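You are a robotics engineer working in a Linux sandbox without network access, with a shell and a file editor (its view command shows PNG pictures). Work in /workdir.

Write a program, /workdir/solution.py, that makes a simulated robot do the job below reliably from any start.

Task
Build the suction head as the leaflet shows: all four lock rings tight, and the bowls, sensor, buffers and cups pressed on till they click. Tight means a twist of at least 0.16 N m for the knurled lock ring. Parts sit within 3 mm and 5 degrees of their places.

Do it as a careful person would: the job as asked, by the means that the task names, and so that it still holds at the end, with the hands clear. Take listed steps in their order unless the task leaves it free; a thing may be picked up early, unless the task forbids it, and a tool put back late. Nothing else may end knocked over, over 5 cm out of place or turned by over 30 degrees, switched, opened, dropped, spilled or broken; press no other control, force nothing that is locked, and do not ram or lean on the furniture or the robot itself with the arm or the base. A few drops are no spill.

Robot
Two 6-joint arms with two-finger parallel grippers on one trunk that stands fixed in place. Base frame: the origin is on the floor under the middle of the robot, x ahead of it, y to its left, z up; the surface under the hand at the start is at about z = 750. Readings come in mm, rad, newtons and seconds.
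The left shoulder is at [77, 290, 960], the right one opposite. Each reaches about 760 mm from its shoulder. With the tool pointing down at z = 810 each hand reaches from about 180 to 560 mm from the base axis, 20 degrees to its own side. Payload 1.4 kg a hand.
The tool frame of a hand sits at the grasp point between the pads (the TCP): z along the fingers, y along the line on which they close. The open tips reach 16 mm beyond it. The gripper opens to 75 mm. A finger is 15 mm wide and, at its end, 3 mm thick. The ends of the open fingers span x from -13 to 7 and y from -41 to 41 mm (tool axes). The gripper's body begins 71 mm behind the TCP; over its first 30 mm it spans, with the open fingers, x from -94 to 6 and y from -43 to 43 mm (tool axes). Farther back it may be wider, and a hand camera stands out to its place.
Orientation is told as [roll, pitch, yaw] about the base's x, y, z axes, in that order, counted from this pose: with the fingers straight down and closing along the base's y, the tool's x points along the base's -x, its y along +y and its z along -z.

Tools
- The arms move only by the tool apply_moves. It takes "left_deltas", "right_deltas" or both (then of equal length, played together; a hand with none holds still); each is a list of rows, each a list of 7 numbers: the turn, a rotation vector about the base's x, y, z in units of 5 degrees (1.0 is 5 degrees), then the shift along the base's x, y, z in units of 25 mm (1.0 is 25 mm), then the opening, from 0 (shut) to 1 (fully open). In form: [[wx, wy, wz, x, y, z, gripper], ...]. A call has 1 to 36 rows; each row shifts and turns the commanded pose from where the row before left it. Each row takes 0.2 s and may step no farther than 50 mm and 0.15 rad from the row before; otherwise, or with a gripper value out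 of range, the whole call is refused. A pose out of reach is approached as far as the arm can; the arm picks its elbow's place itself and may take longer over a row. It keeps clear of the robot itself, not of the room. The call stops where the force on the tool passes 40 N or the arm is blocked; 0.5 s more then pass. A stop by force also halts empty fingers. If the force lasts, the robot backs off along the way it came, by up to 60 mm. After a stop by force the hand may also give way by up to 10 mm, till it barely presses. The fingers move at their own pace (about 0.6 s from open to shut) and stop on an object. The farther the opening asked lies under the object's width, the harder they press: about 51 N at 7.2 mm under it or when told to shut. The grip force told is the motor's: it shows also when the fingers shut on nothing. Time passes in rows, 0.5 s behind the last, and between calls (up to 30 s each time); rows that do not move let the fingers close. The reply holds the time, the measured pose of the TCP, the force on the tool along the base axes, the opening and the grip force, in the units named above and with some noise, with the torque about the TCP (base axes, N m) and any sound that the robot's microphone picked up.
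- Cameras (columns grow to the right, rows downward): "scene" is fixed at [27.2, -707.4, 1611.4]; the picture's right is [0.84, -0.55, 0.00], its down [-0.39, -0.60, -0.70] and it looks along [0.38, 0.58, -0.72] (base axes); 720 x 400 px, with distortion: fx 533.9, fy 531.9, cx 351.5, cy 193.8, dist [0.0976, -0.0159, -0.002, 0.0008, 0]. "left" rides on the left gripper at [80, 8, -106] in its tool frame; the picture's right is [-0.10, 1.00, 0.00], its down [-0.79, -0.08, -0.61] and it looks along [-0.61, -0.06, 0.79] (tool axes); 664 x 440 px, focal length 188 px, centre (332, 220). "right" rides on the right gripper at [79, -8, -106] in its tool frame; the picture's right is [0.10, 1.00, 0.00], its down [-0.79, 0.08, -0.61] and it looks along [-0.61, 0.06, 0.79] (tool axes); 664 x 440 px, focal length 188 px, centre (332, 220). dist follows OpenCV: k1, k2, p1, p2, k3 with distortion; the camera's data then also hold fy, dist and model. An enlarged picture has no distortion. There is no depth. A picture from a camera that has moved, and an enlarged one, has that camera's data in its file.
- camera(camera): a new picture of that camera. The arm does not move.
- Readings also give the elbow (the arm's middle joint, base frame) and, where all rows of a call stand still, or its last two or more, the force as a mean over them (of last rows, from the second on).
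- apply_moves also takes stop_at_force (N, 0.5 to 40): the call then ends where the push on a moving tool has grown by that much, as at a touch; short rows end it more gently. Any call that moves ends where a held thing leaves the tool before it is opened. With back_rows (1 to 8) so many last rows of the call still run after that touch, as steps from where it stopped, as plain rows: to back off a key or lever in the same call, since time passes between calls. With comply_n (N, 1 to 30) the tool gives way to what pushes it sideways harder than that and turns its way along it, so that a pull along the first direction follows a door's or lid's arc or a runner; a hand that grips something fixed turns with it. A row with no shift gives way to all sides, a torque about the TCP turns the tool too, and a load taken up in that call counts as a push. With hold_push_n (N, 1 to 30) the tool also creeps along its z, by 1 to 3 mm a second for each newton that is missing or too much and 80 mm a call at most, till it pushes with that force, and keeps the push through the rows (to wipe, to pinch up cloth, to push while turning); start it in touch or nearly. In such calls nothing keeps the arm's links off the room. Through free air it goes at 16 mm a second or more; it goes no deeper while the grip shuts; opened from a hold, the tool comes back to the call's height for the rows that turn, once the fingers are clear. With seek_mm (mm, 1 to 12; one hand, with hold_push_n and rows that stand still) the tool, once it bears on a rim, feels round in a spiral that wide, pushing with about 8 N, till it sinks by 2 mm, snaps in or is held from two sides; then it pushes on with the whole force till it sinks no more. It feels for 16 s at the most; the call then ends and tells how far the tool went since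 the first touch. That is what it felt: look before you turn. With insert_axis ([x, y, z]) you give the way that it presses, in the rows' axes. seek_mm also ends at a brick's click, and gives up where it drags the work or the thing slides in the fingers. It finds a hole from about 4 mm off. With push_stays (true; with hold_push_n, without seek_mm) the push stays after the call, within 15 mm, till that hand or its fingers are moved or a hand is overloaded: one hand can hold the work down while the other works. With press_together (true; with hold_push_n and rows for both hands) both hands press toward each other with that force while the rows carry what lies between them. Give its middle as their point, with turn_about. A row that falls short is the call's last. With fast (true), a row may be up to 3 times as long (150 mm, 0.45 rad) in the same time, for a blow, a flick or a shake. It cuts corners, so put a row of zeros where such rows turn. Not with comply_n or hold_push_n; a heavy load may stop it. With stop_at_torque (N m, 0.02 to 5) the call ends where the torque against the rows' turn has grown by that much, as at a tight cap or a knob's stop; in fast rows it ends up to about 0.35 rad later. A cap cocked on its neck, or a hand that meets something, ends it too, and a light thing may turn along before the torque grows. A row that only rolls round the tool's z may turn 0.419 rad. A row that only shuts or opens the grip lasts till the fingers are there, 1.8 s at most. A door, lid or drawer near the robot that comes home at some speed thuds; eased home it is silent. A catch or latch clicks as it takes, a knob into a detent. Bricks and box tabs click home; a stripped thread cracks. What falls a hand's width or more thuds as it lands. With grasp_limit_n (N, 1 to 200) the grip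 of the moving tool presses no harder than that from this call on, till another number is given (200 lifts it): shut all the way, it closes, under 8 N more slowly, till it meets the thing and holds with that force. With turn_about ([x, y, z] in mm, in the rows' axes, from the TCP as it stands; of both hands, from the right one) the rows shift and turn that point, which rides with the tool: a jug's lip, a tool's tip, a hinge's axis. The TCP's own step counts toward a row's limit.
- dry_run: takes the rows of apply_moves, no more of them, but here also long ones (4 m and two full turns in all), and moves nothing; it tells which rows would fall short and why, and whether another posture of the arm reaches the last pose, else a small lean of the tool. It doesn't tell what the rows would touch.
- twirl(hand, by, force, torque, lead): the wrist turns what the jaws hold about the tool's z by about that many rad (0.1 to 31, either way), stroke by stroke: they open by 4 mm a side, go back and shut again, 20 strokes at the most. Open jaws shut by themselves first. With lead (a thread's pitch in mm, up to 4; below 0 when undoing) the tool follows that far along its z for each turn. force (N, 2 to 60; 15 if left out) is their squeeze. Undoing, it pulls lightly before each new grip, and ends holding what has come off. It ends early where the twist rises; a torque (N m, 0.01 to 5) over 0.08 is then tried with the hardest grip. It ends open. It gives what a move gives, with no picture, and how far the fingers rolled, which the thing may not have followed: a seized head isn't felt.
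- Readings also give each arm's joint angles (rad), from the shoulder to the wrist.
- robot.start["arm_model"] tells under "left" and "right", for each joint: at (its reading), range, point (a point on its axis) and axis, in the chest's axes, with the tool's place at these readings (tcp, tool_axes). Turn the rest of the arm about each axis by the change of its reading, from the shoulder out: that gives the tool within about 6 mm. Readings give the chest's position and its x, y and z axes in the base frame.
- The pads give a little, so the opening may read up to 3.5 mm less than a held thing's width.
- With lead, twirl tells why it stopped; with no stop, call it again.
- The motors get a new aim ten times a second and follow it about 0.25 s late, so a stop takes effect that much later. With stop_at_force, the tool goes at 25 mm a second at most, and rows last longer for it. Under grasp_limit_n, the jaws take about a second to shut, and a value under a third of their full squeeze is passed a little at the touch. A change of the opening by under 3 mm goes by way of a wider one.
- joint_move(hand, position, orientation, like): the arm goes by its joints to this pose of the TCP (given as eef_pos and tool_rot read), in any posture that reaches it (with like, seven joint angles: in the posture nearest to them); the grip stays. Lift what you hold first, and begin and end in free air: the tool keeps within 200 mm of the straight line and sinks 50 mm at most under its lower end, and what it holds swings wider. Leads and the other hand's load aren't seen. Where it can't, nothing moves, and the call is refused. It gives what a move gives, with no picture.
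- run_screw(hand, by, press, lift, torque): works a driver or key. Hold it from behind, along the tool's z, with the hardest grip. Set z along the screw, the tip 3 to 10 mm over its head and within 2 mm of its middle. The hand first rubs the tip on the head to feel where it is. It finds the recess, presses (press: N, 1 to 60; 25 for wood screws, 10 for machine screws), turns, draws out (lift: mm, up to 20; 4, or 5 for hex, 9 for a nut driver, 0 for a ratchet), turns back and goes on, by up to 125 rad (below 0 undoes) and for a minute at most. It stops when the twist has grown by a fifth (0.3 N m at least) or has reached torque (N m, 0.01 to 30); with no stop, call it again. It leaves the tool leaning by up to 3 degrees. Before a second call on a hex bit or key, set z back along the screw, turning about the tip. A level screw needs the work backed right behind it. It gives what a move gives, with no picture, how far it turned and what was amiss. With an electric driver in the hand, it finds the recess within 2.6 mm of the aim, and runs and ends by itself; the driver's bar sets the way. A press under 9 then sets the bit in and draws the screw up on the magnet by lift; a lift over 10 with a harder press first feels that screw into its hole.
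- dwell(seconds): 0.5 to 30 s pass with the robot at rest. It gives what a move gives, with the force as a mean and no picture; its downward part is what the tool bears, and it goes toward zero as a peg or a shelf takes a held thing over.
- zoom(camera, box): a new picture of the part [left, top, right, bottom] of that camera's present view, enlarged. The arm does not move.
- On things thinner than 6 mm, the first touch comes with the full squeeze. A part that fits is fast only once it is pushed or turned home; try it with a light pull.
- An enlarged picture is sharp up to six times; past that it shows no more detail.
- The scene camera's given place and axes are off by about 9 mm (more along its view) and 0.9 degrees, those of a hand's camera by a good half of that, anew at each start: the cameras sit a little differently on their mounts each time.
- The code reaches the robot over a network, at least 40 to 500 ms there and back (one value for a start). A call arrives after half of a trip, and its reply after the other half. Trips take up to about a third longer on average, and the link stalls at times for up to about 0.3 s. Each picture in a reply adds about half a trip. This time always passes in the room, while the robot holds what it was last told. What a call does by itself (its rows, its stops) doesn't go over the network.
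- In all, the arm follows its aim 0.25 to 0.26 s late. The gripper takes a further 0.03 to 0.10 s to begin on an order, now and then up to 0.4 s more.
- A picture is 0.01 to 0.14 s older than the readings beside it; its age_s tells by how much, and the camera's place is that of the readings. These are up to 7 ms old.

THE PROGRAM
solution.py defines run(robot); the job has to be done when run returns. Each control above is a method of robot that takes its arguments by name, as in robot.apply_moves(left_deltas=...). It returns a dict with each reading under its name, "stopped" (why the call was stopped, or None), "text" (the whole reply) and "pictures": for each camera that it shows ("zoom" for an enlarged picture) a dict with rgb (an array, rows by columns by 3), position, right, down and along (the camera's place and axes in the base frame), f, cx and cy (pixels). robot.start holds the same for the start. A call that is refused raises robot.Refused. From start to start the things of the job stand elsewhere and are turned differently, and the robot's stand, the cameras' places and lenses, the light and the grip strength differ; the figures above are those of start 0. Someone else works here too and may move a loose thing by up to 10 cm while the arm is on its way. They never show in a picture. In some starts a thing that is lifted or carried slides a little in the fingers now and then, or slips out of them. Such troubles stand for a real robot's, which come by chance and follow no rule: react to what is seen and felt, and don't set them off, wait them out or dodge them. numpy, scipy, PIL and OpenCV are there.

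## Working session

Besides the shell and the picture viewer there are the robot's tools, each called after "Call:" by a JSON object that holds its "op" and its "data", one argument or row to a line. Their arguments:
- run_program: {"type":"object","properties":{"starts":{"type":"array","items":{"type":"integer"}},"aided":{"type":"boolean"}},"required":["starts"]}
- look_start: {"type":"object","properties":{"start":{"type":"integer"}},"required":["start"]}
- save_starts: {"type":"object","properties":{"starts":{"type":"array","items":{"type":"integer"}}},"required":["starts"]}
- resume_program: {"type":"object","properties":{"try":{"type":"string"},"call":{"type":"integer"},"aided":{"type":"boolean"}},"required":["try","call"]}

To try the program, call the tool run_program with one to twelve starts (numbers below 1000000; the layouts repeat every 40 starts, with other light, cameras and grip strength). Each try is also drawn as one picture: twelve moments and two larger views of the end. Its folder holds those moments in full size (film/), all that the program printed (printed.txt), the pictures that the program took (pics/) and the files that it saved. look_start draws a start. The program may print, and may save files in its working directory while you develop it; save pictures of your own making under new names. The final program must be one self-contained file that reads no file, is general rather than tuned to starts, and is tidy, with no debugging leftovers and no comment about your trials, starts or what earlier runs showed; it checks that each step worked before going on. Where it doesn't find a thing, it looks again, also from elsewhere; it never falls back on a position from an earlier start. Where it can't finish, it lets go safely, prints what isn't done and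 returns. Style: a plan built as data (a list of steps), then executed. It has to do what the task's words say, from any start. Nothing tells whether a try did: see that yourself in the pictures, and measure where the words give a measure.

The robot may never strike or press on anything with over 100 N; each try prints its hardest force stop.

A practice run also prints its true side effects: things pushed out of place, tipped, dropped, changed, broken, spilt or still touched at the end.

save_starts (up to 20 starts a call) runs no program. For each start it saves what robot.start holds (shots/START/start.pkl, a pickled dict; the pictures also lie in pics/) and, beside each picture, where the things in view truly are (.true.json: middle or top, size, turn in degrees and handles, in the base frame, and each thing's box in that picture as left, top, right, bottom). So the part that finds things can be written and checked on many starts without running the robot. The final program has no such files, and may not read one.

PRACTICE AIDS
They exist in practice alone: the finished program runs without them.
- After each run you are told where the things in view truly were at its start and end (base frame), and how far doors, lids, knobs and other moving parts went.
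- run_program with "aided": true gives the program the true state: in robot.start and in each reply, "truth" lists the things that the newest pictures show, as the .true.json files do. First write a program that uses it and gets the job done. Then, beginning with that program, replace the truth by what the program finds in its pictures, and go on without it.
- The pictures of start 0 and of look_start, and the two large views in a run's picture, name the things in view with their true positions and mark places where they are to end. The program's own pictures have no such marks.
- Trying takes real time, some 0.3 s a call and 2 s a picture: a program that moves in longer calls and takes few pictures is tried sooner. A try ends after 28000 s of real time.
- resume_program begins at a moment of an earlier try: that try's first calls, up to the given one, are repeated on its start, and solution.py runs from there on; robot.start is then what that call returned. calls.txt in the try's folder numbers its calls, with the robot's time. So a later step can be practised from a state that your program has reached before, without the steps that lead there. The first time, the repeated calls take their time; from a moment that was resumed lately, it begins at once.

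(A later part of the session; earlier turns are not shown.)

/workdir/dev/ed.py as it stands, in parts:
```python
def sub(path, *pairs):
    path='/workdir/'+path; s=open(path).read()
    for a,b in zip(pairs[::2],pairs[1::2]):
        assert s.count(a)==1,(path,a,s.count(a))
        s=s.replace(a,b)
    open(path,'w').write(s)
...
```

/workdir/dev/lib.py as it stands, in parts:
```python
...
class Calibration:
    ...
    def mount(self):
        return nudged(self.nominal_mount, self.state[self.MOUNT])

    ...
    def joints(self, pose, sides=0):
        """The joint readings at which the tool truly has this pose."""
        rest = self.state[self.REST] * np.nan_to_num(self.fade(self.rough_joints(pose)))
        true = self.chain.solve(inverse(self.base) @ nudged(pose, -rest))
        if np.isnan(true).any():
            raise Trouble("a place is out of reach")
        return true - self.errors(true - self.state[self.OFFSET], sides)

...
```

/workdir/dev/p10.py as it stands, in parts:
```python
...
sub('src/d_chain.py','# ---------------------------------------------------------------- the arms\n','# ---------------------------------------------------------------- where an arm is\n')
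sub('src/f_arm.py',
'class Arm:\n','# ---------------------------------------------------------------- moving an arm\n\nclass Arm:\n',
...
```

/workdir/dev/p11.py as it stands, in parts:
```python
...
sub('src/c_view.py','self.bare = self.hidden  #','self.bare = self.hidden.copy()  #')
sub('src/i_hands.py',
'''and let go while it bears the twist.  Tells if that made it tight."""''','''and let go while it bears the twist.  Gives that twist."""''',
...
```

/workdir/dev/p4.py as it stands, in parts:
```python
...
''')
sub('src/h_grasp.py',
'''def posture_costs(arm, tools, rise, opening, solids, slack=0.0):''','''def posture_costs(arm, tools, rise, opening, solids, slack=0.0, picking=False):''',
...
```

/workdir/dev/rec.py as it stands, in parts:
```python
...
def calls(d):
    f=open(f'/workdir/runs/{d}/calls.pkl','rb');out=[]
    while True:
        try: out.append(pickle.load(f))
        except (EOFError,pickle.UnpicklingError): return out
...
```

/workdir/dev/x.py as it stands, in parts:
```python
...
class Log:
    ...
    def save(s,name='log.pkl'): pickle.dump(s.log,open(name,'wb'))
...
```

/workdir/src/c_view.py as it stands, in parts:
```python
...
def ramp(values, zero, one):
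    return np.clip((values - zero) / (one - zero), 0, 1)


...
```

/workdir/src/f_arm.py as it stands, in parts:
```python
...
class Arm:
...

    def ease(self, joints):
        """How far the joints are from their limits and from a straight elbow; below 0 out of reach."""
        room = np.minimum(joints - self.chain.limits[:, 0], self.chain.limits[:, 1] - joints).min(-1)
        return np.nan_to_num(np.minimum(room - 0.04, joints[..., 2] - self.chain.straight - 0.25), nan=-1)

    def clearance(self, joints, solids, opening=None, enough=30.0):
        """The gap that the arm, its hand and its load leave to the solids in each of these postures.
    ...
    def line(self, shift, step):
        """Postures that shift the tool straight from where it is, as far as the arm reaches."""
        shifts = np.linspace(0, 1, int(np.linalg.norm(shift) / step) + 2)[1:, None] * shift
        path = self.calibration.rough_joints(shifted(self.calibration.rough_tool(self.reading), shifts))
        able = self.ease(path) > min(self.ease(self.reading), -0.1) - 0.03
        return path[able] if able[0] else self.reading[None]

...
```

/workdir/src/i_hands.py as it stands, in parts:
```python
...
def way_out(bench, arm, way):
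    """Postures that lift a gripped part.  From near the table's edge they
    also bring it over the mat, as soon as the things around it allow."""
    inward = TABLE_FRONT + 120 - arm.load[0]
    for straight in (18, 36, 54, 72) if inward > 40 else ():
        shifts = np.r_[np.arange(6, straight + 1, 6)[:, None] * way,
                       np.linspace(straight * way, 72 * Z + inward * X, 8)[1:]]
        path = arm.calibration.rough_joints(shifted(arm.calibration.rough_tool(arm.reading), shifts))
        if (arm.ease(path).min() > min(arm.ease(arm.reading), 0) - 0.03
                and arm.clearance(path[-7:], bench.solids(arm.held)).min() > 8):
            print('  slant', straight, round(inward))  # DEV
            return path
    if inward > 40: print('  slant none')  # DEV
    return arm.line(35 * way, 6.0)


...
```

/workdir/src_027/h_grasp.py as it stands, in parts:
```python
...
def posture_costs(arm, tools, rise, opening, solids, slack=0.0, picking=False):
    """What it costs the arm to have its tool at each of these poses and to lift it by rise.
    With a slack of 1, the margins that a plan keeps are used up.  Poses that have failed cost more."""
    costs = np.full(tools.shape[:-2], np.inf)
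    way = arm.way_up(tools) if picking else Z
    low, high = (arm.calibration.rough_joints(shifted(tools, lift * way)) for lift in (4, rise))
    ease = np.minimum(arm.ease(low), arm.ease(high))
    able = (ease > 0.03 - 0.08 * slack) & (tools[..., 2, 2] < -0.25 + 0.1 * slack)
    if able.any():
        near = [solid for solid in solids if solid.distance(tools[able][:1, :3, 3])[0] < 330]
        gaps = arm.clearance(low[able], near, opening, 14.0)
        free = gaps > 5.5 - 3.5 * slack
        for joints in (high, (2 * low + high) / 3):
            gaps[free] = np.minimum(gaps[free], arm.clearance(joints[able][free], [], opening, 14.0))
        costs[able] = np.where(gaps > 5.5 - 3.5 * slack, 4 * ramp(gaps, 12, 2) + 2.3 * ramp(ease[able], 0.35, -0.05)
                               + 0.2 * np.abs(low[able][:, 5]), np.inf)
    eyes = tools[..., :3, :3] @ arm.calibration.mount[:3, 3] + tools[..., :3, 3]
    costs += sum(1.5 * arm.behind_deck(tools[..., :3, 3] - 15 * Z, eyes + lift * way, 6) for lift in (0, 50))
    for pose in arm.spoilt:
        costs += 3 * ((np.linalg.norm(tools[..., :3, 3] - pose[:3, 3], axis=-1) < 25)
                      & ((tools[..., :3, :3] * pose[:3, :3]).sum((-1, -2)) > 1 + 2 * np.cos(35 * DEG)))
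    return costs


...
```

```bash
cd /workdir; for s in 34 35 37; do echo == $s; cat runs/030_start$s/printed.txt | cut -c1-150| grep -v '^done' | head -60; done; for s in 20 21 22 23 24 25 26 27 28 29; do echo == $s;  grep -v '^done' runs/029_start$s/printed.txt; done;  for s in 30 31 32 36 38 39; do echo == $s;  grep -v '^done' runs/030_start$s/printed.txt; done; nproc; free -g
```

```text
== 34
look over the bench: the arm was stopped in row 7 (left hand): the force on the tool passed its limit at 40 N (the readings are from after the stop); 
slip on the spring at (-38.0, -95.0): the spring does not come to stand as needed
slip on the ring at (-38.0, 95.0): the ring is gone from its place
slip on the ring at (-38.0, 95.0): the ring is gone from its place
slip on the ring at (-38.0, 95.0): the arm was stopped in row 21 (left hand): the force on the tool passed its limit at 40 N (the readings are from af
slip on the ring at (-38.0, 95.0): the arm was stopped in row 3 (left hand): the force on the tool passed its limit at 40 N (the readings are from aft
slip on the ring at (-38.0, 95.0): the arm was stopped in row 2 (left hand): the force on the tool passed its limit at 40 N (the readings are from aft
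slip on the ring at (-38.0, 95.0): the arm was stopped in row 2 (left hand): the force on the tool passed its limit at 40 N (the readings are from aft
slip on the ring at (-38.0, 95.0): the arm was stopped in row 2 (left hand): the force on the tool passed its limit at 40 N (the readings are from aft
slip on the ring at (-38.0, 95.0): the arm was stopped in row 2 (left hand): the force on the tool passed its limit at 40 N (the readings are from aft
slip on the ring at (-38.0, 95.0): the arm was stopped in row 2 (left hand): the force on the tool passed its limit at 40 N (the readings are from aft
slip on the ring at (-38.0, 95.0): the arm was stopped in row 2 (left hand): the force on the tool passed its limit at 40 N (the readings are from aft
slip on the ring at (-38.0, 95.0): the arm was stopped in row 2 (left hand): the force on the tool passed its limit at 40 N (the readings are from aft
slip on the ring at (-38.0, 95.0): the arm was stopped in row 2 (left hand): the force on the tool passed its limit at 40 N (the readings are from aft
slip on the ring at (-38.0, 95.0): the arm was stopped in row 3 (left hand): the force on the tool passed its limit at 40 N (the readings are from aft
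slip on the ring at (-38.0, 95.0): the arm was stopped in row 2 (left hand): the force on the tool passed its limit at 40 N (the readings are from aft
slip on the ring at (-38.0, 95.0): the arm was stopped in row 2 (left hand): the force on the tool passed its limit at 40 N (the readings are from aft
slip on the ring at (-38.0, 95.0): the arm was stopped in row 2 (left hand): the force on the tool passed its limit at 40 N (the readings are from aft
clearing the hands: the arm was stopped in row 2 (left hand): the force on the tool passed its limit at 40 N (the readings are from after the stop); t
not done: slip on the ring at (-38.0, 95.0)
not done: tighten the ring at (-38.0, 95.0)
not done: slip on the ring at (-38.0, -95.0)
not done: tighten the ring at (-38.0, -95.0)
not done: slip on the filter at (30.0, 31.0)
not done: slip on the filter at (30.0, -31.0)
not done: press on the bowl at (30.0, 31.0)
not done: press on the bowl at (30.0, -31.0)
not done: press on the sensor at (-34.0, 0.0)
not done: press on the buffer at (-34.0, 46.0)
not done: press on the buffer at (-34.0, -46.0)
not done: press on the cup at (38.0, 95.0)
not done: press on the cup at (38.0, -95.0)
not done: press on the cup at (-38.0, 95.0)
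not done: press on the cup at (-38.0, -95.0)
== 35
slip on the spring at (38.0, -95.0): the spring does not go into its place
press on the cup at (38.0, 95.0): the cup is gone from its place
press on the cup at (-38.0, -95.0): the cup is gone from its place
press on the cup at (-38.0, -95.0): the cup is gone from its place
press on the cup at (-38.0, -95.0): no loose cup is to be seen
press on the cup at (-38.0, -95.0): the cup is gone from its place
press on the cup at (-38.0, -95.0): the cup is gone from its place
press on the cup at (-38.0, -95.0): no loose cup is to be seen
press on the cup at (-38.0, -95.0): the cup is gone from its place
press on the cup at (-38.0, -95.0): the cup is gone from its place
not done: press on the cup at (-38.0, -95.0)
== 37
slip on the filter at (30.0, 31.0): the filter is not between the fingers
slip on the filter at (30.0, -31.0): the filter is gone from its place
press on the buffer at (-34.0, -46.0): no way to grip the buffer
press on the buffer at (-34.0, -46.0): no way to grip the buffer
press on the buffer at (-34.0, -46.0): no way to grip the buffer
press on the buffer at (-34.0, -46.0): no way to grip the buffer
press on the buffer at (-34.0, -46.0): no way to grip the buffer
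press on the buffer at (-34.0, -46.0): no way to grip the buffer
press on the buffer at (-34.0, -46.0): no loose buffer is to be seen
press on the buffer at (-34.0, -46.0): no way to grip the buffer
press on the buffer at (-34.0, -46.0): no way to grip the buffer
press on the buffer at (-34.0, -46.0): no way to grip the buffer
press on the buffer at (-34.0, -46.0): no way to grip the buffer
press on the buffer at (-34.0, -46.0): no way to grip the buffer
not done: press on the buffer at (-34.0, -46.0)
not done: press on the cup at (38.0, 95.0)
not done: press on the cup at (38.0, -95.0)
not done: press on the cup at (-38.0, 95.0)
not done: press on the cup at (-38.0, -95.0)
== 20
slip on the spring at (-38.0, 95.0): the spring is gone from its place
press on the cup at (-38.0, 95.0): the cup is not seen at one place
== 21
slip on the filter at (30.0, 31.0): the filter is not between the fingers
slip on the filter at (30.0, -31.0): the filter is gone from its place
== 22
== 23
slip on the ring at (-38.0, 95.0): the arm was stopped in row 8 (left hand): the held thing left the tool; the commanded pose is now the measured one
== 24
press on the bowl at (30.0, -31.0): the bowl does not go into its place
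== 25
slip on the spring at (-38.0, -95.0): no way to grip the spring
slip on the spring at (-38.0, -95.0): no way to grip the spring
slip on the spring at (-38.0, -95.0): no way to grip the spring
== 26
slip on the filter at (30.0, -31.0): the filter is gone from its place
slip on the filter at (30.0, -31.0): the filter is not between the fingers
== 27
== 28
press on the cup at (38.0, 95.0): the cup is gone from its place
press on the cup at (38.0, 95.0): the cup is not between the fingers
press on the cup at (38.0, 95.0): the fingers do not get around the cup
press on the cup at (38.0, 95.0): the fingers do not get around the cup
press on the cup at (38.0, 95.0): the fingers do not get around the cup
press on the cup at (-38.0, 95.0): the fingers do not get around the cup
== 29
== 30
== 31
== 32
slip on the ring at (38.0, 95.0): the ring is not between the fingers
slip on the ring at (-38.0, -95.0): the ring is gone from its place
== 36
slip on the spring at (38.0, -95.0): the spring is gone from its place
== 38
== 39
2
               total        used        free      shared  buff/cache   available
Mem:               3           0           2           0           1           3
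Swap:              0           0           0
```

```bash
cd /workdir/dev; df -h /workdir | tail -1; ls ../runs/*/calls.pkl | wc -l; cat > elbow.py <<'E'
from rec import *
import glob,re
rows=[]
for f in sorted(glob.glob('/workdir/runs/02[4-7]_*/calls.pkl')):
    d=f.split('/')[-2]
    for k,(name,args,rep) in enumerate(calls(d)):
        if name!='apply_moves': continue
        hand='left' if 'left_deltas' in args else 'right'
        j=rep[hand+'_joint angles'];F=np.linalg.norm(rep[hand+'_force'])
        rows.append((j[3],F,bool(rep['stopped'] and '40 N' in rep['stopped']),rep[hand+'_eef_pos'][2],len(args[hand+'_deltas']),j[5]))
        if rows[-1][2]: print(d,k,np.array(j),rep[hand+'_eef_pos'])
R=np.array(rows,float);np.save('/workdir/tmp/elbow.npy',R)
for a,b in zip([0,.5,.6,.65,.7,.75,.8,.9,1,1.2,1.5,2],[.5,.6,.65,.7,.75,.8,.9,1,1.2,1.5,2,3]):
    s=R[(R[:,0]>=a)&(R[:,0]<b)]
    if len(s): print(a,b,len(s),np.percentile(s[:,1],[50,90,99,100]),s[:,2].sum())
E
time python elbow.py
```

```text
/dev/vda        252G   19G   63G  23% /
102
025_start46 83 [0.47 0.35 0.   2.25 0.2  1.77 0.43] [363.8, 160.5, 790.8]
0 0.5 14 [ 9.61 11.75 14.67 15.09] 0.0
0.5 0.6 103 [ 7.09 12.81 15.6  15.99] 0.0
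0.6 0.65 100 [ 7.26 13.79 14.97 15.75] 0.0
0.65 0.7 171 [ 8.32 13.54 15.12 15.37] 0.0
0.7 0.75 731 [ 8.32 12.91 15.35 16.68] 0.0
0.75 0.8 1307 [ 7.99 13.16 15.26 16.45] 0.0
0.8 0.9 2120 [ 5.56 11.73 15.52 17.67] 0.0
0.9 1 1560 [ 3.92  9.59 14.12 17.91] 0.0
1 1.2 3664 [ 3.08  7.84 16.21 21.63] 0.0
1.2 1.5 6068 [ 3.07  7.06 15.51 19.18] 0.0
1.5 2 7332 [ 3.04  6.03 13.2  20.62] 0.0
2 3 3886 [ 2.76  4.29  8.07 29.15] 1.0
real	0m10.879s
user	0m1.959s
sys	0m1.897s
```

```bash
cd /workdir; ls runs/031_start34; cut -c1-260 runs/031_start34/printed.txt | head -60; ls dev; 
```

```text
calls.txt
film
film.png
printed.txt
solution.py
t: 31.9
left_eef_pos: [602.6, 275.8, 889.3]
left_tool_rot: [0.304, -0.157, -0.817]
left_force: [12.5, -1.6, 2.2]
left_ft_torque: [-0.04, 0.04, 0.02]
left_gripper_width: 75.1
left_grasp_force: 0.0
left_joint angles: [0.138, 1.072, 0.0, 0.593, 1.166, 1.709, -0.677]
left_elbow: [311.0, 266.9, 1086.7]
right_eef_pos: [141.1, -523.9, 999.6]
right_tool_rot: [-0.004, -0.002, -1.225]
right_force: [0.8, -0.1, -0.4]
right_ft_torque: [0.02, 0.0, -0.03]
right_gripper_width: 74.9
right_grasp_force: 0.0
right_joint angles: [-1.222, 0.038, 0.0, 1.709, 1.393, 1.574, 0.003]
right_elbow: [71.5, -328.0, 1223.1]
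left joints allow a turn about the tool's z of: [1.396, -0.524]
chest position: [-0.2, -0.0, 959.9]
c
[0.138, 1.072, 0.0, 0.593, 1.166, 1.709, -0.677] [602.6, 275.8, 889.3] [0.304, -0.157, -0.817] F [12.5, -1.6, 2.2] T [-0.04, 0.04, 0.02] stopped in row 7 (left hand): the force on the tool passed its limit at 40 N (the readings are from after the stop); the co
[0.138, 1.063, 0.0, 0.597, 1.175, 1.709, -0.677] [600.2, 275.5, 892.5] [0.3, -0.153, -0.819] F [10.8, -1.6, 0.7] T [0.01, 0.02, 0.06] None
[0.14, 1.051, 0.0, 0.552, 1.166, 1.709, -0.677] [611.2, 273.7, 912.5] [0.342, -0.204, -0.825] F [-28.0, 4.2, -11.3] T [-0.06, -0.62, 0.03] None
[0.138, 1.068, 0.0, 0.637, 1.114, 1.71, -0.677] [605.9, 274.9, 879.9] [0.311, -0.166, -0.819] F [12.8, -1.9, 1.6] T [0.01, 0.09, 0.02] None
[0.14, 0.949, 0.0, 0.852, 1.014, 1.71, -0.677] [591.5, 275.9, 882.7] [0.312, -0.167, -0.82] F [10.7, -2.1, 1.6] T [0.0, 0.09, -0.01] None
[0.143, 0.862, 0.0, 1.019, 0.944, 1.71, -0.675] [574.4, 277.0, 880.7] [0.305, -0.161, -0.822] F [8.9, -1.9, 0.4] T [-0.02, 0.1, -0.08] None
[0.141, 0.911, 0.0, 0.892, 0.991, 1.71, -0.677] [590.2, 275.5, 891.0] [0.326, -0.185, -0.824] F [-12.0, 1.7, -3.2] T [0.02, -0.08, -0.02] None
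__pycache__
ba.py
ba2.py
bend.py
both.py
bs.py
bs2.py
bs3.py
build.py
cm.py
common.py
cov.py
crop.py
cup35.py
cupt.py
deck.py
dep.py
devlog.py
dk.py
dk2.py
drift.py
dry.py
dry2.py
e.py
e1.py
e2.py
e3.py
e4.py
e5.py
e_dry.py
ed.py
edge.py
elbow.py
fake.py
findt.py
fing.py
fing2.py
fits.py
fr1.py
full.py
gf.py
hl.py
holdt.py
hts.py
jl.py
jr.py
kin1.py
kin2.py
lab.py
leaf.py
lib.py
lie.py
miss.py
ms.py
msgs.py
mt.py
near.py
noise.py
noise2.py
noise3.py
old_arm.py
ov.py
p.py
p1.py
p10.py
p11.py
p2.py
p3.py
p4.py
p5.py
p6.py
p7.py
p8.py
p9.py
pins.py
plant.py
prof.py
rec.py
rect.py
replay.py
rl.py
rt.py
rv.py
sc.py
sh.py
sheet.py
st.py
stiff.py
sv.py
sw.py
t1.py
t2.py
t3.py
t4.py
ticks.py
txt.py
watch.py
where.py
x.py
```

```bash
cd /workdir/dev; cat cov.py; cat bend.py; cat miss.py; cat fake.py | head -60; cat dry2.py | head -60; cp -r ../src ../src_028
```

```text
from rec import *
import sys,glob,json,re
xs=[-225,-190,-120,-50,20,70,115];ys=list(range(-460,521,70))
M=[]
for d in sorted(glob.glob('/workdir/runs/022_start*')):
    d=d.split('/')[-1];V=views(d,'zoom',only=set(range(5,44)))
    M.append([[len(views_of(V,np.array([x,y,5.]))) for y in ys] for x in xs])
    s=int(d.split('start')[1]);b=restore(d,'end')[0];T={}
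    for f in glob.glob(f'/workdir/shots/{s}/pics/*.true.json'):
        for t in json.load(open(f))['things']: T[tuple(t['centre'])]=t['name']
    P=carry(b.arms[0].calibration.stand,list(T));N=list(T.values());out=[]
    for l in open(f'/workdir/runs/{d}/dev.txt'):
        if 'STEP' in l: break
        m=re.match(r'  guess (\w+) \[(.*?)\] \[(.*?)\] ([\d.]+) (\d)',l)
        if m and float(m[4])>.4:
            p=np.array(m[2].split(),float);ok=any(np.linalg.norm(p-q)<14 and m[1] in n.replace('filter bowl','bowl') for q,n in zip(P,N))
            out.append('%s%s%s/%s(%d,%d)'%('+' if ok else '-',m[1],m[4],m[5],*p[:2]))
    print(d,*out[:12])
print(ys);print(np.min(M,0));print(np.mean(M,0).round(1))
from rec import *
import glob,sys
rows=[]
for d in sorted(glob.glob('/workdir/runs/027_*')):
    C=calls(d.split('/')[-1]); st=C[0][2]
    for name,a,r in C[1:]:
        h='left' if 'left_deltas' in a else 'right' if 'right_deltas' in a else None
        if h and r[h+'_grasp_force']<3: rows.append((r[h+'_joint angles'][3]-Chain(st,h).straight if 0 else r[h+'_joint angles'][3],np.linalg.norm(r[h+'_force'])))
print('straight',Chain(st,'left').straight)
R=np.array(rows)
for lo in np.arange(.45,1.3,.07):
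    m=(R[:,0]>=lo)&(R[:,0]<lo+.07)
    if m.any(): print(round(lo,2),m.sum(),np.percentile(R[m,1],[50,90,100]).round(0))
import glob,re,sys,numpy as np
n=0;first=0;seqs=[]
for f in sorted(sum((glob.glob(f'/workdir/runs/{r}_*/dev.txt') for r in sys.argv[1:]),[])):
    cur=None
    for l in open(f):
        if l.startswith('pick'): cur=[f.split('/')[-2],l.strip()[:100],[]]; seqs.append(cur)
        m=re.match(r'  at part \[(.*)\]',l)
        if m and cur: cur[2].append(np.array(m.group(1).split(),float))
seqs=[s for s in seqs if s[2]]
print(len(seqs),np.bincount([len(s[2]) for s in seqs]))
A=np.array([s[2][0] for s in seqs]); print('first',A.mean(0).round(2),A.std(0).round(2))
P=np.array([np.r_[a,b] for s in seqs for a,b in zip(s[2],s[2][1:])])
for k in range(3):
    big=np.abs(P[:,k])>[3,2.3,3][k]; print(k,big.sum(),'next/prev',np.round(np.percentile(P[big,3+k]/P[big,k],[10,25,50,75,90]),2))
for s in seqs:
    if len(s[2])>2: print(s[0],s[1],*[a.round(1) for a in s[2]])
"""a kinematic stand-in for the robot, for trying plans offline"""
from lib import *
import pickle
M=pickle.load(open('/workdir/tmp/mats.pkl','rb'))
def start(s): return pickle.load(open(f'/workdir/shots/{s}/start.pkl','rb'))
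class Still:
    def __init__(s,n): s.start=start(n)
    def camera(s,camera): return {'pictures':s.start['pictures']}
from rec import *
B,OK=pickle.load(open('/workdir/tmp/dry.pkl','rb'))
balls=hand_balls(37)
deck=Solid.box(ROBOT_DECK)
def gaps(S,r,top):
    out=[]
    for p,pt,q,hand in S:
        c=carry(p,balls[:,:3]);col=Solid.rod([*pt[0,:2],850],Z,r,top-850)
        out.append(((deck.distance(c)-balls[:,3]).min(),(col.distance(c)-balls[:,3]).min()))
    return np.array(out)
for r,top in ((50,990),(55,990),(58,990),(55,970),(55,1010),(62,1000)):
    g=gaps(B,r,top);m=g.min(1);o=gaps(OK,r,top)
    print(r,top,np.percentile(m,[50,90,99,100]),(m>2).sum(),(m>5).sum(),'col-limited',np.percentile(g[g[:,0]>4,1],[5,25,50,75,95]),'ok but col<0',((o[:,1]<-5)&(o[:,0]>0)).sum())
g=gaps(B,58,990);np.set_printoptions(precision=1)
for i in np.argsort(-g.min(1))[:12]:
    p,pt,q,hand=B[i];print(g[i],p[:3,3],p[:3,2],q*57,pt[2],pt[4])
```

```bash
cd /workdir/dev; cat > pc.py <<'E'
import glob,re,sys,numpy as np
rows=[]
for f in sorted(sum((glob.glob(f'/workdir/runs/{r}_*/dev.txt') for r in sys.argv[1:]),[])):
    cur=None
    for l in open(f):
        m=re.match(r'pick (\w+) \[(.*?)\] \[(.*?)\] (\w+) tilt (\S+) cost (\S+) (.*)',l)
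        if m: cur=dict(f=f.split('/')[-2],kind=m[1],p=np.array(m[2].split(),float),ax=np.array(m[3].split(),float),tilt=float(m[5]),cost=float(m[6]),direct=m[7].startswith('direct'),n=0,tr='',notin=0,miss=[]);rows.append(cur)
        elif cur is not None:
            if l.startswith('  at part'): cur['n']+=1;cur['miss'].append(l[10:].strip())
            if 'NOT IN' in l: cur['notin']+=1
            if l.startswith('done'): cur=None
            elif l.startswith(('slip on','press on')): cur['tr']=l.split(': ',1)[1][:50].strip();cur=None
C=np.array([r['cost'] for r in rows]);print(len(C),np.percentile(C,[10,50,75,90,95,99]))
for a,b in ((0,1),(1,2),(2,3),(3,4),(4,5),(5,6),(6,8),(8,30)):
    s=[r for r in rows if a<=r['cost']<b]
    print(a,b,len(s),'retry',sum(r['n']>1 for r in s),'notin',sum(r['notin']>0 for r in s),'trouble',[r['tr'][-28:] for r in s if r['tr'] and 'between' not in r['tr'] and 'left the tool' not in r['tr']])
for r in rows:
    if r['cost']>4.5 or not r['direct']: print(r['f'],r['kind'],r['p'].round(0),r['ax'],r['tilt'],r['cost'],r['direct'],r['n'],r['notin'],r['tr'])
E
python pc.py 025 026 027
```

```text
498 [0.1   1.4   2.9   4.4   5.715 8.003]
0 1 176 retry 4 notin 5 trouble ['r does not go into its place', 'uffer is gone from its place']
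1 2 126 retry 11 notin 1 trouble ['has slipped from the fingers', 'has slipped from the fingers', ' ring is gone from its place']
2 3 75 retry 6 notin 0 trouble ['pring is gone from its place', 'pring is gone from its place']
3 4 63 retry 8 notin 0 trouble ['s did not shut on the spring']
4 5 18 retry 0 notin 0 trouble ['pring is gone from its place']
5 6 17 retry 2 notin 0 trouble []
6 8 17 retry 0 notin 0 trouble [' row 6 (right hand): the hel']
8 30 6 retry 0 notin 0 trouble ['the sensor does not click']
025_start0 ring [ 11. 157.   8.] [0. 0. 1.] 50.0 5.7 True 1 0 
025_start0 ring [-94. 417.  -5.] [0. 0. 1.] 10.0 1.5 False 1 0 
025_start1 ring [-218.  335.   -5.] [0. 0. 1.] -10.0 3.7 False 1 0 
025_start1 bowl [ 141. -250.    4.] [ 0.99 -0.11 -0.01] 110.0 2.5 False 1 0 
025_start12 spring [-162.  278.   13.] [0. 0. 1.] 30.0 5.2 True 1 0 
025_start12 ring [-212.  315.    2.] [-1.    0.05  0.  ] -100.0 5.8 False 1 0 
025_start2 spring [-214.  234.    1.] [0. 0. 1.] 10.0 5.5 True 1 0 
025_start2 ring [-212.  364.   -2.] [-0.44  0.07  0.89] -30.0 4.8 False 1 0 
025_start2 cup [-221. -226.    3.] [-0.95  0.11  0.28] -70.0 6.1 True 1 0 the arm was stopped in row 6 (right hand): the hel
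025_start42 spring [-213.  234.    1.] [0. 0. 1.] 10.0 5.6 True 1 0 
025_start42 ring [-212.  364.   -2.] [-0.44  0.06  0.9 ] 60.0 5.1 True 0 0 the ring is not between the fingers
025_start42 ring [-212.  364.   -2.] [-0.43  0.07  0.9 ] 60.0 8.4 True 0 0 the ring is not between the fingers
025_start42 ring [-212.  364.   -2.] [-0.44  0.06  0.89] -40.0 5.7 False 1 0 
025_start42 cup [-220. -226.    3.] [-0.96  0.1   0.27] -70.0 6.5 True 1 0 
025_start46 buffer [-222. -163.   16.] [0. 0. 1.] -40.0 4.6 False 1 0 
025_start47 spring [-66. 453.   1.] [0. 0. 1.] 50.0 3.4 False 3 0 
025_start47 sensor [-102. -231.    9.] [ 0.71 -0.7   0.01] 100.0 9.6 False 1 0 
025_start47 sensor [ -21. -221.    9.] [ 0.   -1.    0.01] -60.0 8.5 True 1 0 the sensor does not click
025_start49 spring [-213.  271.    1.] [0. 0. 1.] -10.0 8.5 True 1 0 
025_start49 ring [-213.   55.   -3.] [-0.36  0.07  0.93] -40.0 7.5 True 1 0 
025_start51 filter [-220.  361.   -2.] [-1.    0.01  0.  ] -90.0 4.4 False 1 0 
025_start51 filter [-170.  370.    9.] [0. 1. 0.] 50.0 4.7 True 1 0 
025_start55 spring [-92. -71.  13.] [0. 0. 1.] -20.0 5.1 True 1 0 
025_start58 spring [-93. -62.  13.] [0. 0. 1.] -10.0 4.8 True 1 0 
025_start58 spring [-62. 417.  -4.] [-0.04  1.    0.08] 60.0 6.3 True 1 0 
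025_start58 spring [-225.  363.   -6.] [ 0.99 -0.13 -0.01] 80.0 7.4 False 1 0 
025_start58 spring [-172.  372.    6.] [ 0.71 -0.7  -0.04] 90.0 6.3 False 1 0 
025_start58 spring [-173.  371.    7.] [ 0.  1. -0.] -40.0 6.6 False 1 0 
025_start58 ring [-102.  414.   -5.] [0. 0. 1.] 40.0 4.6 True 1 0 
025_start58 cup [-221. -110.    3.] [-0.97  0.01  0.25] -90.0 2.7 False 1 0 
026_start122 cup [-220. -226.    3.] [-0.95  0.11  0.28] -70.0 6.5 True 1 0 
026_start162 cup [-221. -226.    4.] [-0.95  0.11  0.28] -70.0 6.3 True 1 0 
026_start2 cup [-221. -226.    3.] [-0.95  0.1   0.28] -70.0 6.3 True 1 0 
026_start202 cup [-220. -226.    3.] [-0.95  0.11  0.28] -70.0 6.5 True 1 0 
026_start82 cup [-220. -225.    3.] [-0.96  0.11  0.26] -70.0 7.5 True 1 0 
027_start0 ring [-93. 417.  -5.] [0. 0. 1.] 10.0 1.5 False 1 0 
027_start2 spring [-214.  234.    1.] [0. 0. 1.] 10.0 5.5 True 1 0 
027_start2 ring [-212.  364.   -2.] [-0.44  0.07  0.89] -30.0 4.8 False 1 0 
027_start2 cup [-221. -226.    3.] [-0.95  0.1   0.28] -70.0 6.1 True 1 0 
027_start41 ring [-218.  336.   -4.] [0. 0. 1.] -10.0 3.7 False 1 0 
027_start41 bowl [ 141. -250.    4.] [ 0.99 -0.11 -0.01] 110.0 2.5 False 1 0 
027_start52 spring [-162.  278.   13.] [0. 0. 1.] 30.0 5.2 True 2 0 
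027_start52 ring [-212.  315.    2.] [-1.    0.05  0.  ] -100.0 5.5 False 1 0 
027_start54 spring [ 15. 257.  13.] [0. 0. 1.] 40.0 5.6 True 0 0 the spring is not between the fingers
027_start54 spring [-210.  148.    1.] [0. 0. 1.] 30.0 5.3 True 1 0 
027_start54 spring [-102.  420.   -4.] [-0.03  1.    0.01] 60.0 6.4 True 1 0 
027_start54 spring [ 15. 257.  13.] [0. 0. 1.] 50.0 5.7 True 2 0 
027_start54 ring [-22. 357.   8.] [0. 0. 1.] 10.0 1.2 False 1 0 
027_start54 buffer [-123.  155.    9.] [1.   0.01 0.01] 90.0 4.8 False 1 0 
027_start56 spring [-215.  236.    1.] [0. 0. 1.] 20.0 5.9 True 1 0 
027_start56 cup [-220. -192.    3.] [-0.97  0.06  0.25] -70.0 8.1 True 1 0 
027_start57 spring [-46. 142.  13.] [0. 0. 1.] 40.0 5.2 True 1 0 
027_start57 spring [-216.   81.   -5.] [-0.99 -0.04 -0.1 ] -100.0 7.9 False 1 0 
027_start57 spring [-54. 222.   7.] [-0.01 -1.   -0.  ] 90.0 6.2 False 1 0 
027_start57 spring [-55. 296.   7.] [-0.   -1.    0.01] 60.0 6.9 True 1 0 
027_start57 ring [-215.  -31.    1.] [-1.    0.01  0.  ] -90.0 5.0 False 1 0 
027_start59 ring [-215.  204.    1.] [-1.    0.08 -0.02] -110.0 8.0 False 1 0 
```

```bash
cd /workdir/dev; cat > e.py <<'E'
from ed import *
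# ---- the elbow
sub('src/f_arm.py',
'''    def ease(self, joints):
        """How far the joints are from their limits and from a straight elbow; below 0 out of reach."""
        room = np.minimum(joints - self.chain.limits[:, 0], self.chain.limits[:, 1] - joints).min(-1)
        return np.nan_to_num(np.minimum(room - 0.04, joints[..., 2] - self.chain.straight - 0.25), nan=-1)
''','''    def ease(self, joints, bend=0.47):
        """How far the joints are from their limits, and the elbow from this least bend; below 0 out of reach.
        The straighter the elbow, the greater the force that the joints' friction is read as."""
        room = np.minimum(joints - self.chain.limits[:, 0], self.chain.limits[:, 1] - joints).min(-1)
        return np.nan_to_num(np.minimum(room - 0.04, joints[..., 2] - self.chain.straight - bend), nan=-1)
''',
'''        able = self.ease(path) > min(self.ease(self.reading), -0.1) - 0.03
''','''        able = self.ease(path, 0.4) > min(self.ease(self.reading, 0.4), -0.1) - 0.03
''')
sub('src/h_grasp.py',
'''    ease = np.minimum(arm.ease(low), arm.ease(high))
    able = (ease > 0.03 - 0.08 * slack) & (tools[..., 2, 2] < -0.25 + 0.1 * slack)
''','''    ease, least = (np.minimum(arm.ease(low, bend), arm.ease(high, bend)) for bend in (0.27, 0.36))
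    able = (least > 0.03 - 0.08 * slack) & (tools[..., 2, 2] < -0.25 + 0.1 * slack)
    eyes = tools[..., :3, :3] @ arm.calibration.mount[:3, 3] + tools[..., :3, 3]
''',
'''                               + 0.2 * np.abs(low[able][:, 5]), np.inf)
    eyes = tools[..., :3, :3] @ arm.calibration.mount[:3, 3] + tools[..., :3, 3]
''','''                               + 0.2 * np.abs(low[able][:, 5]) + 2 * ramp(tools[able][:, 2, 2], -0.55, -0.2), np.inf)
        able = costs < np.inf
    if picking and able.any():
        sights = np.linspace(tools[able][:, :3, 3], eyes[able], 12, axis=1)[:, 1:8]
        costs[able] += 3 * ramp(clearance(near[4:], sights, np.zeros(7), 6.0), 6, 0)
''')
sub('src/i_hands.py',
'''        if (arm.ease(path).min() > min(arm.ease(arm.reading), 0) - 0.03''',
'''        if (arm.ease(path, 0.36).min() > min(arm.ease(arm.reading, 0.36), 0) - 0.03''')
E
python e.py; grep -n "def ramp" -A4 ../src/*.py; sed -n 1,398p ../src/c_view.py | grep -n "def \|^class "
```

```text
../src/c_view.py:130:def ramp(values, zero, one):
../src/c_view.py-131-    return np.clip((values - zero) / (one - zero), 0, 1)
../src/c_view.py-132-
../src/c_view.py-133-
../src/c_view.py-134-def colour_map(rgb, colour):
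3:class View:
6:    def __init__(self, shot, pose):
16:    def image(self):
20:    def eye(self):
23:    def project(self, points, pose=None):
30:    def rays(self, pixels):
34:    def on_level(self, pixels, z):
38:    def sample(self, image, pixels, outside=0):
44:    def within(self, pixels):
47:    def shows(self, pixels):
51:    def hide(self, points, grow, pose=None):
61:    def hide_box(self, box, frame):
68:    def uncover(self, hidden):
74:    def scale_at(self, point):
78:    def maps(self, point):
82:    def level(self, shrink):
87:    def normals(self, points, tangents):
93:    def edge_score(self, guesses, tangents, shrink):
100:    def edges(self, points, tangents, reach, image=None):
130:def ramp(values, zero, one):
134:def colour_map(rgb, colour):
150:class Maps:
153:    def __init__(self, view, shrink):
178:    def cover(self, hidden):
183:    def colour(self, name):
193:    def cells(self, pixels):
201:def line_points(start, end, count, margin=0.06):
207:def arc_points(centre, radius, count, middle=0.0, half=np.pi):
212:def joined(pieces):
216:def robust_solve(slopes, offsets, weights, scale, prior, gap):
226:def crosses_box(points, eye, box):
233:def box_outline(box, eye, spacing, rims=True):
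250:def post_outline(foot, radius, low, high, eye):
258:def fixture_outline(eye):
274:def finger_outline(opening):
282:def blueness(rgb):
288:def mat_evidence(rgb):
296:def mat_pattern(spacing):
308:def find_mat(shots):
330:def search_pose(view, spread, score, rounds):
343:        def project(points):
353:def align_by_blue(view, spread):
358:    def score(project, number):
365:def align_by_edges(view, spread, points, tangents):
372:    def score(project, number):
379:def align_to_outline(view, expected, spread, reaches, outline=fixture_outline):
```

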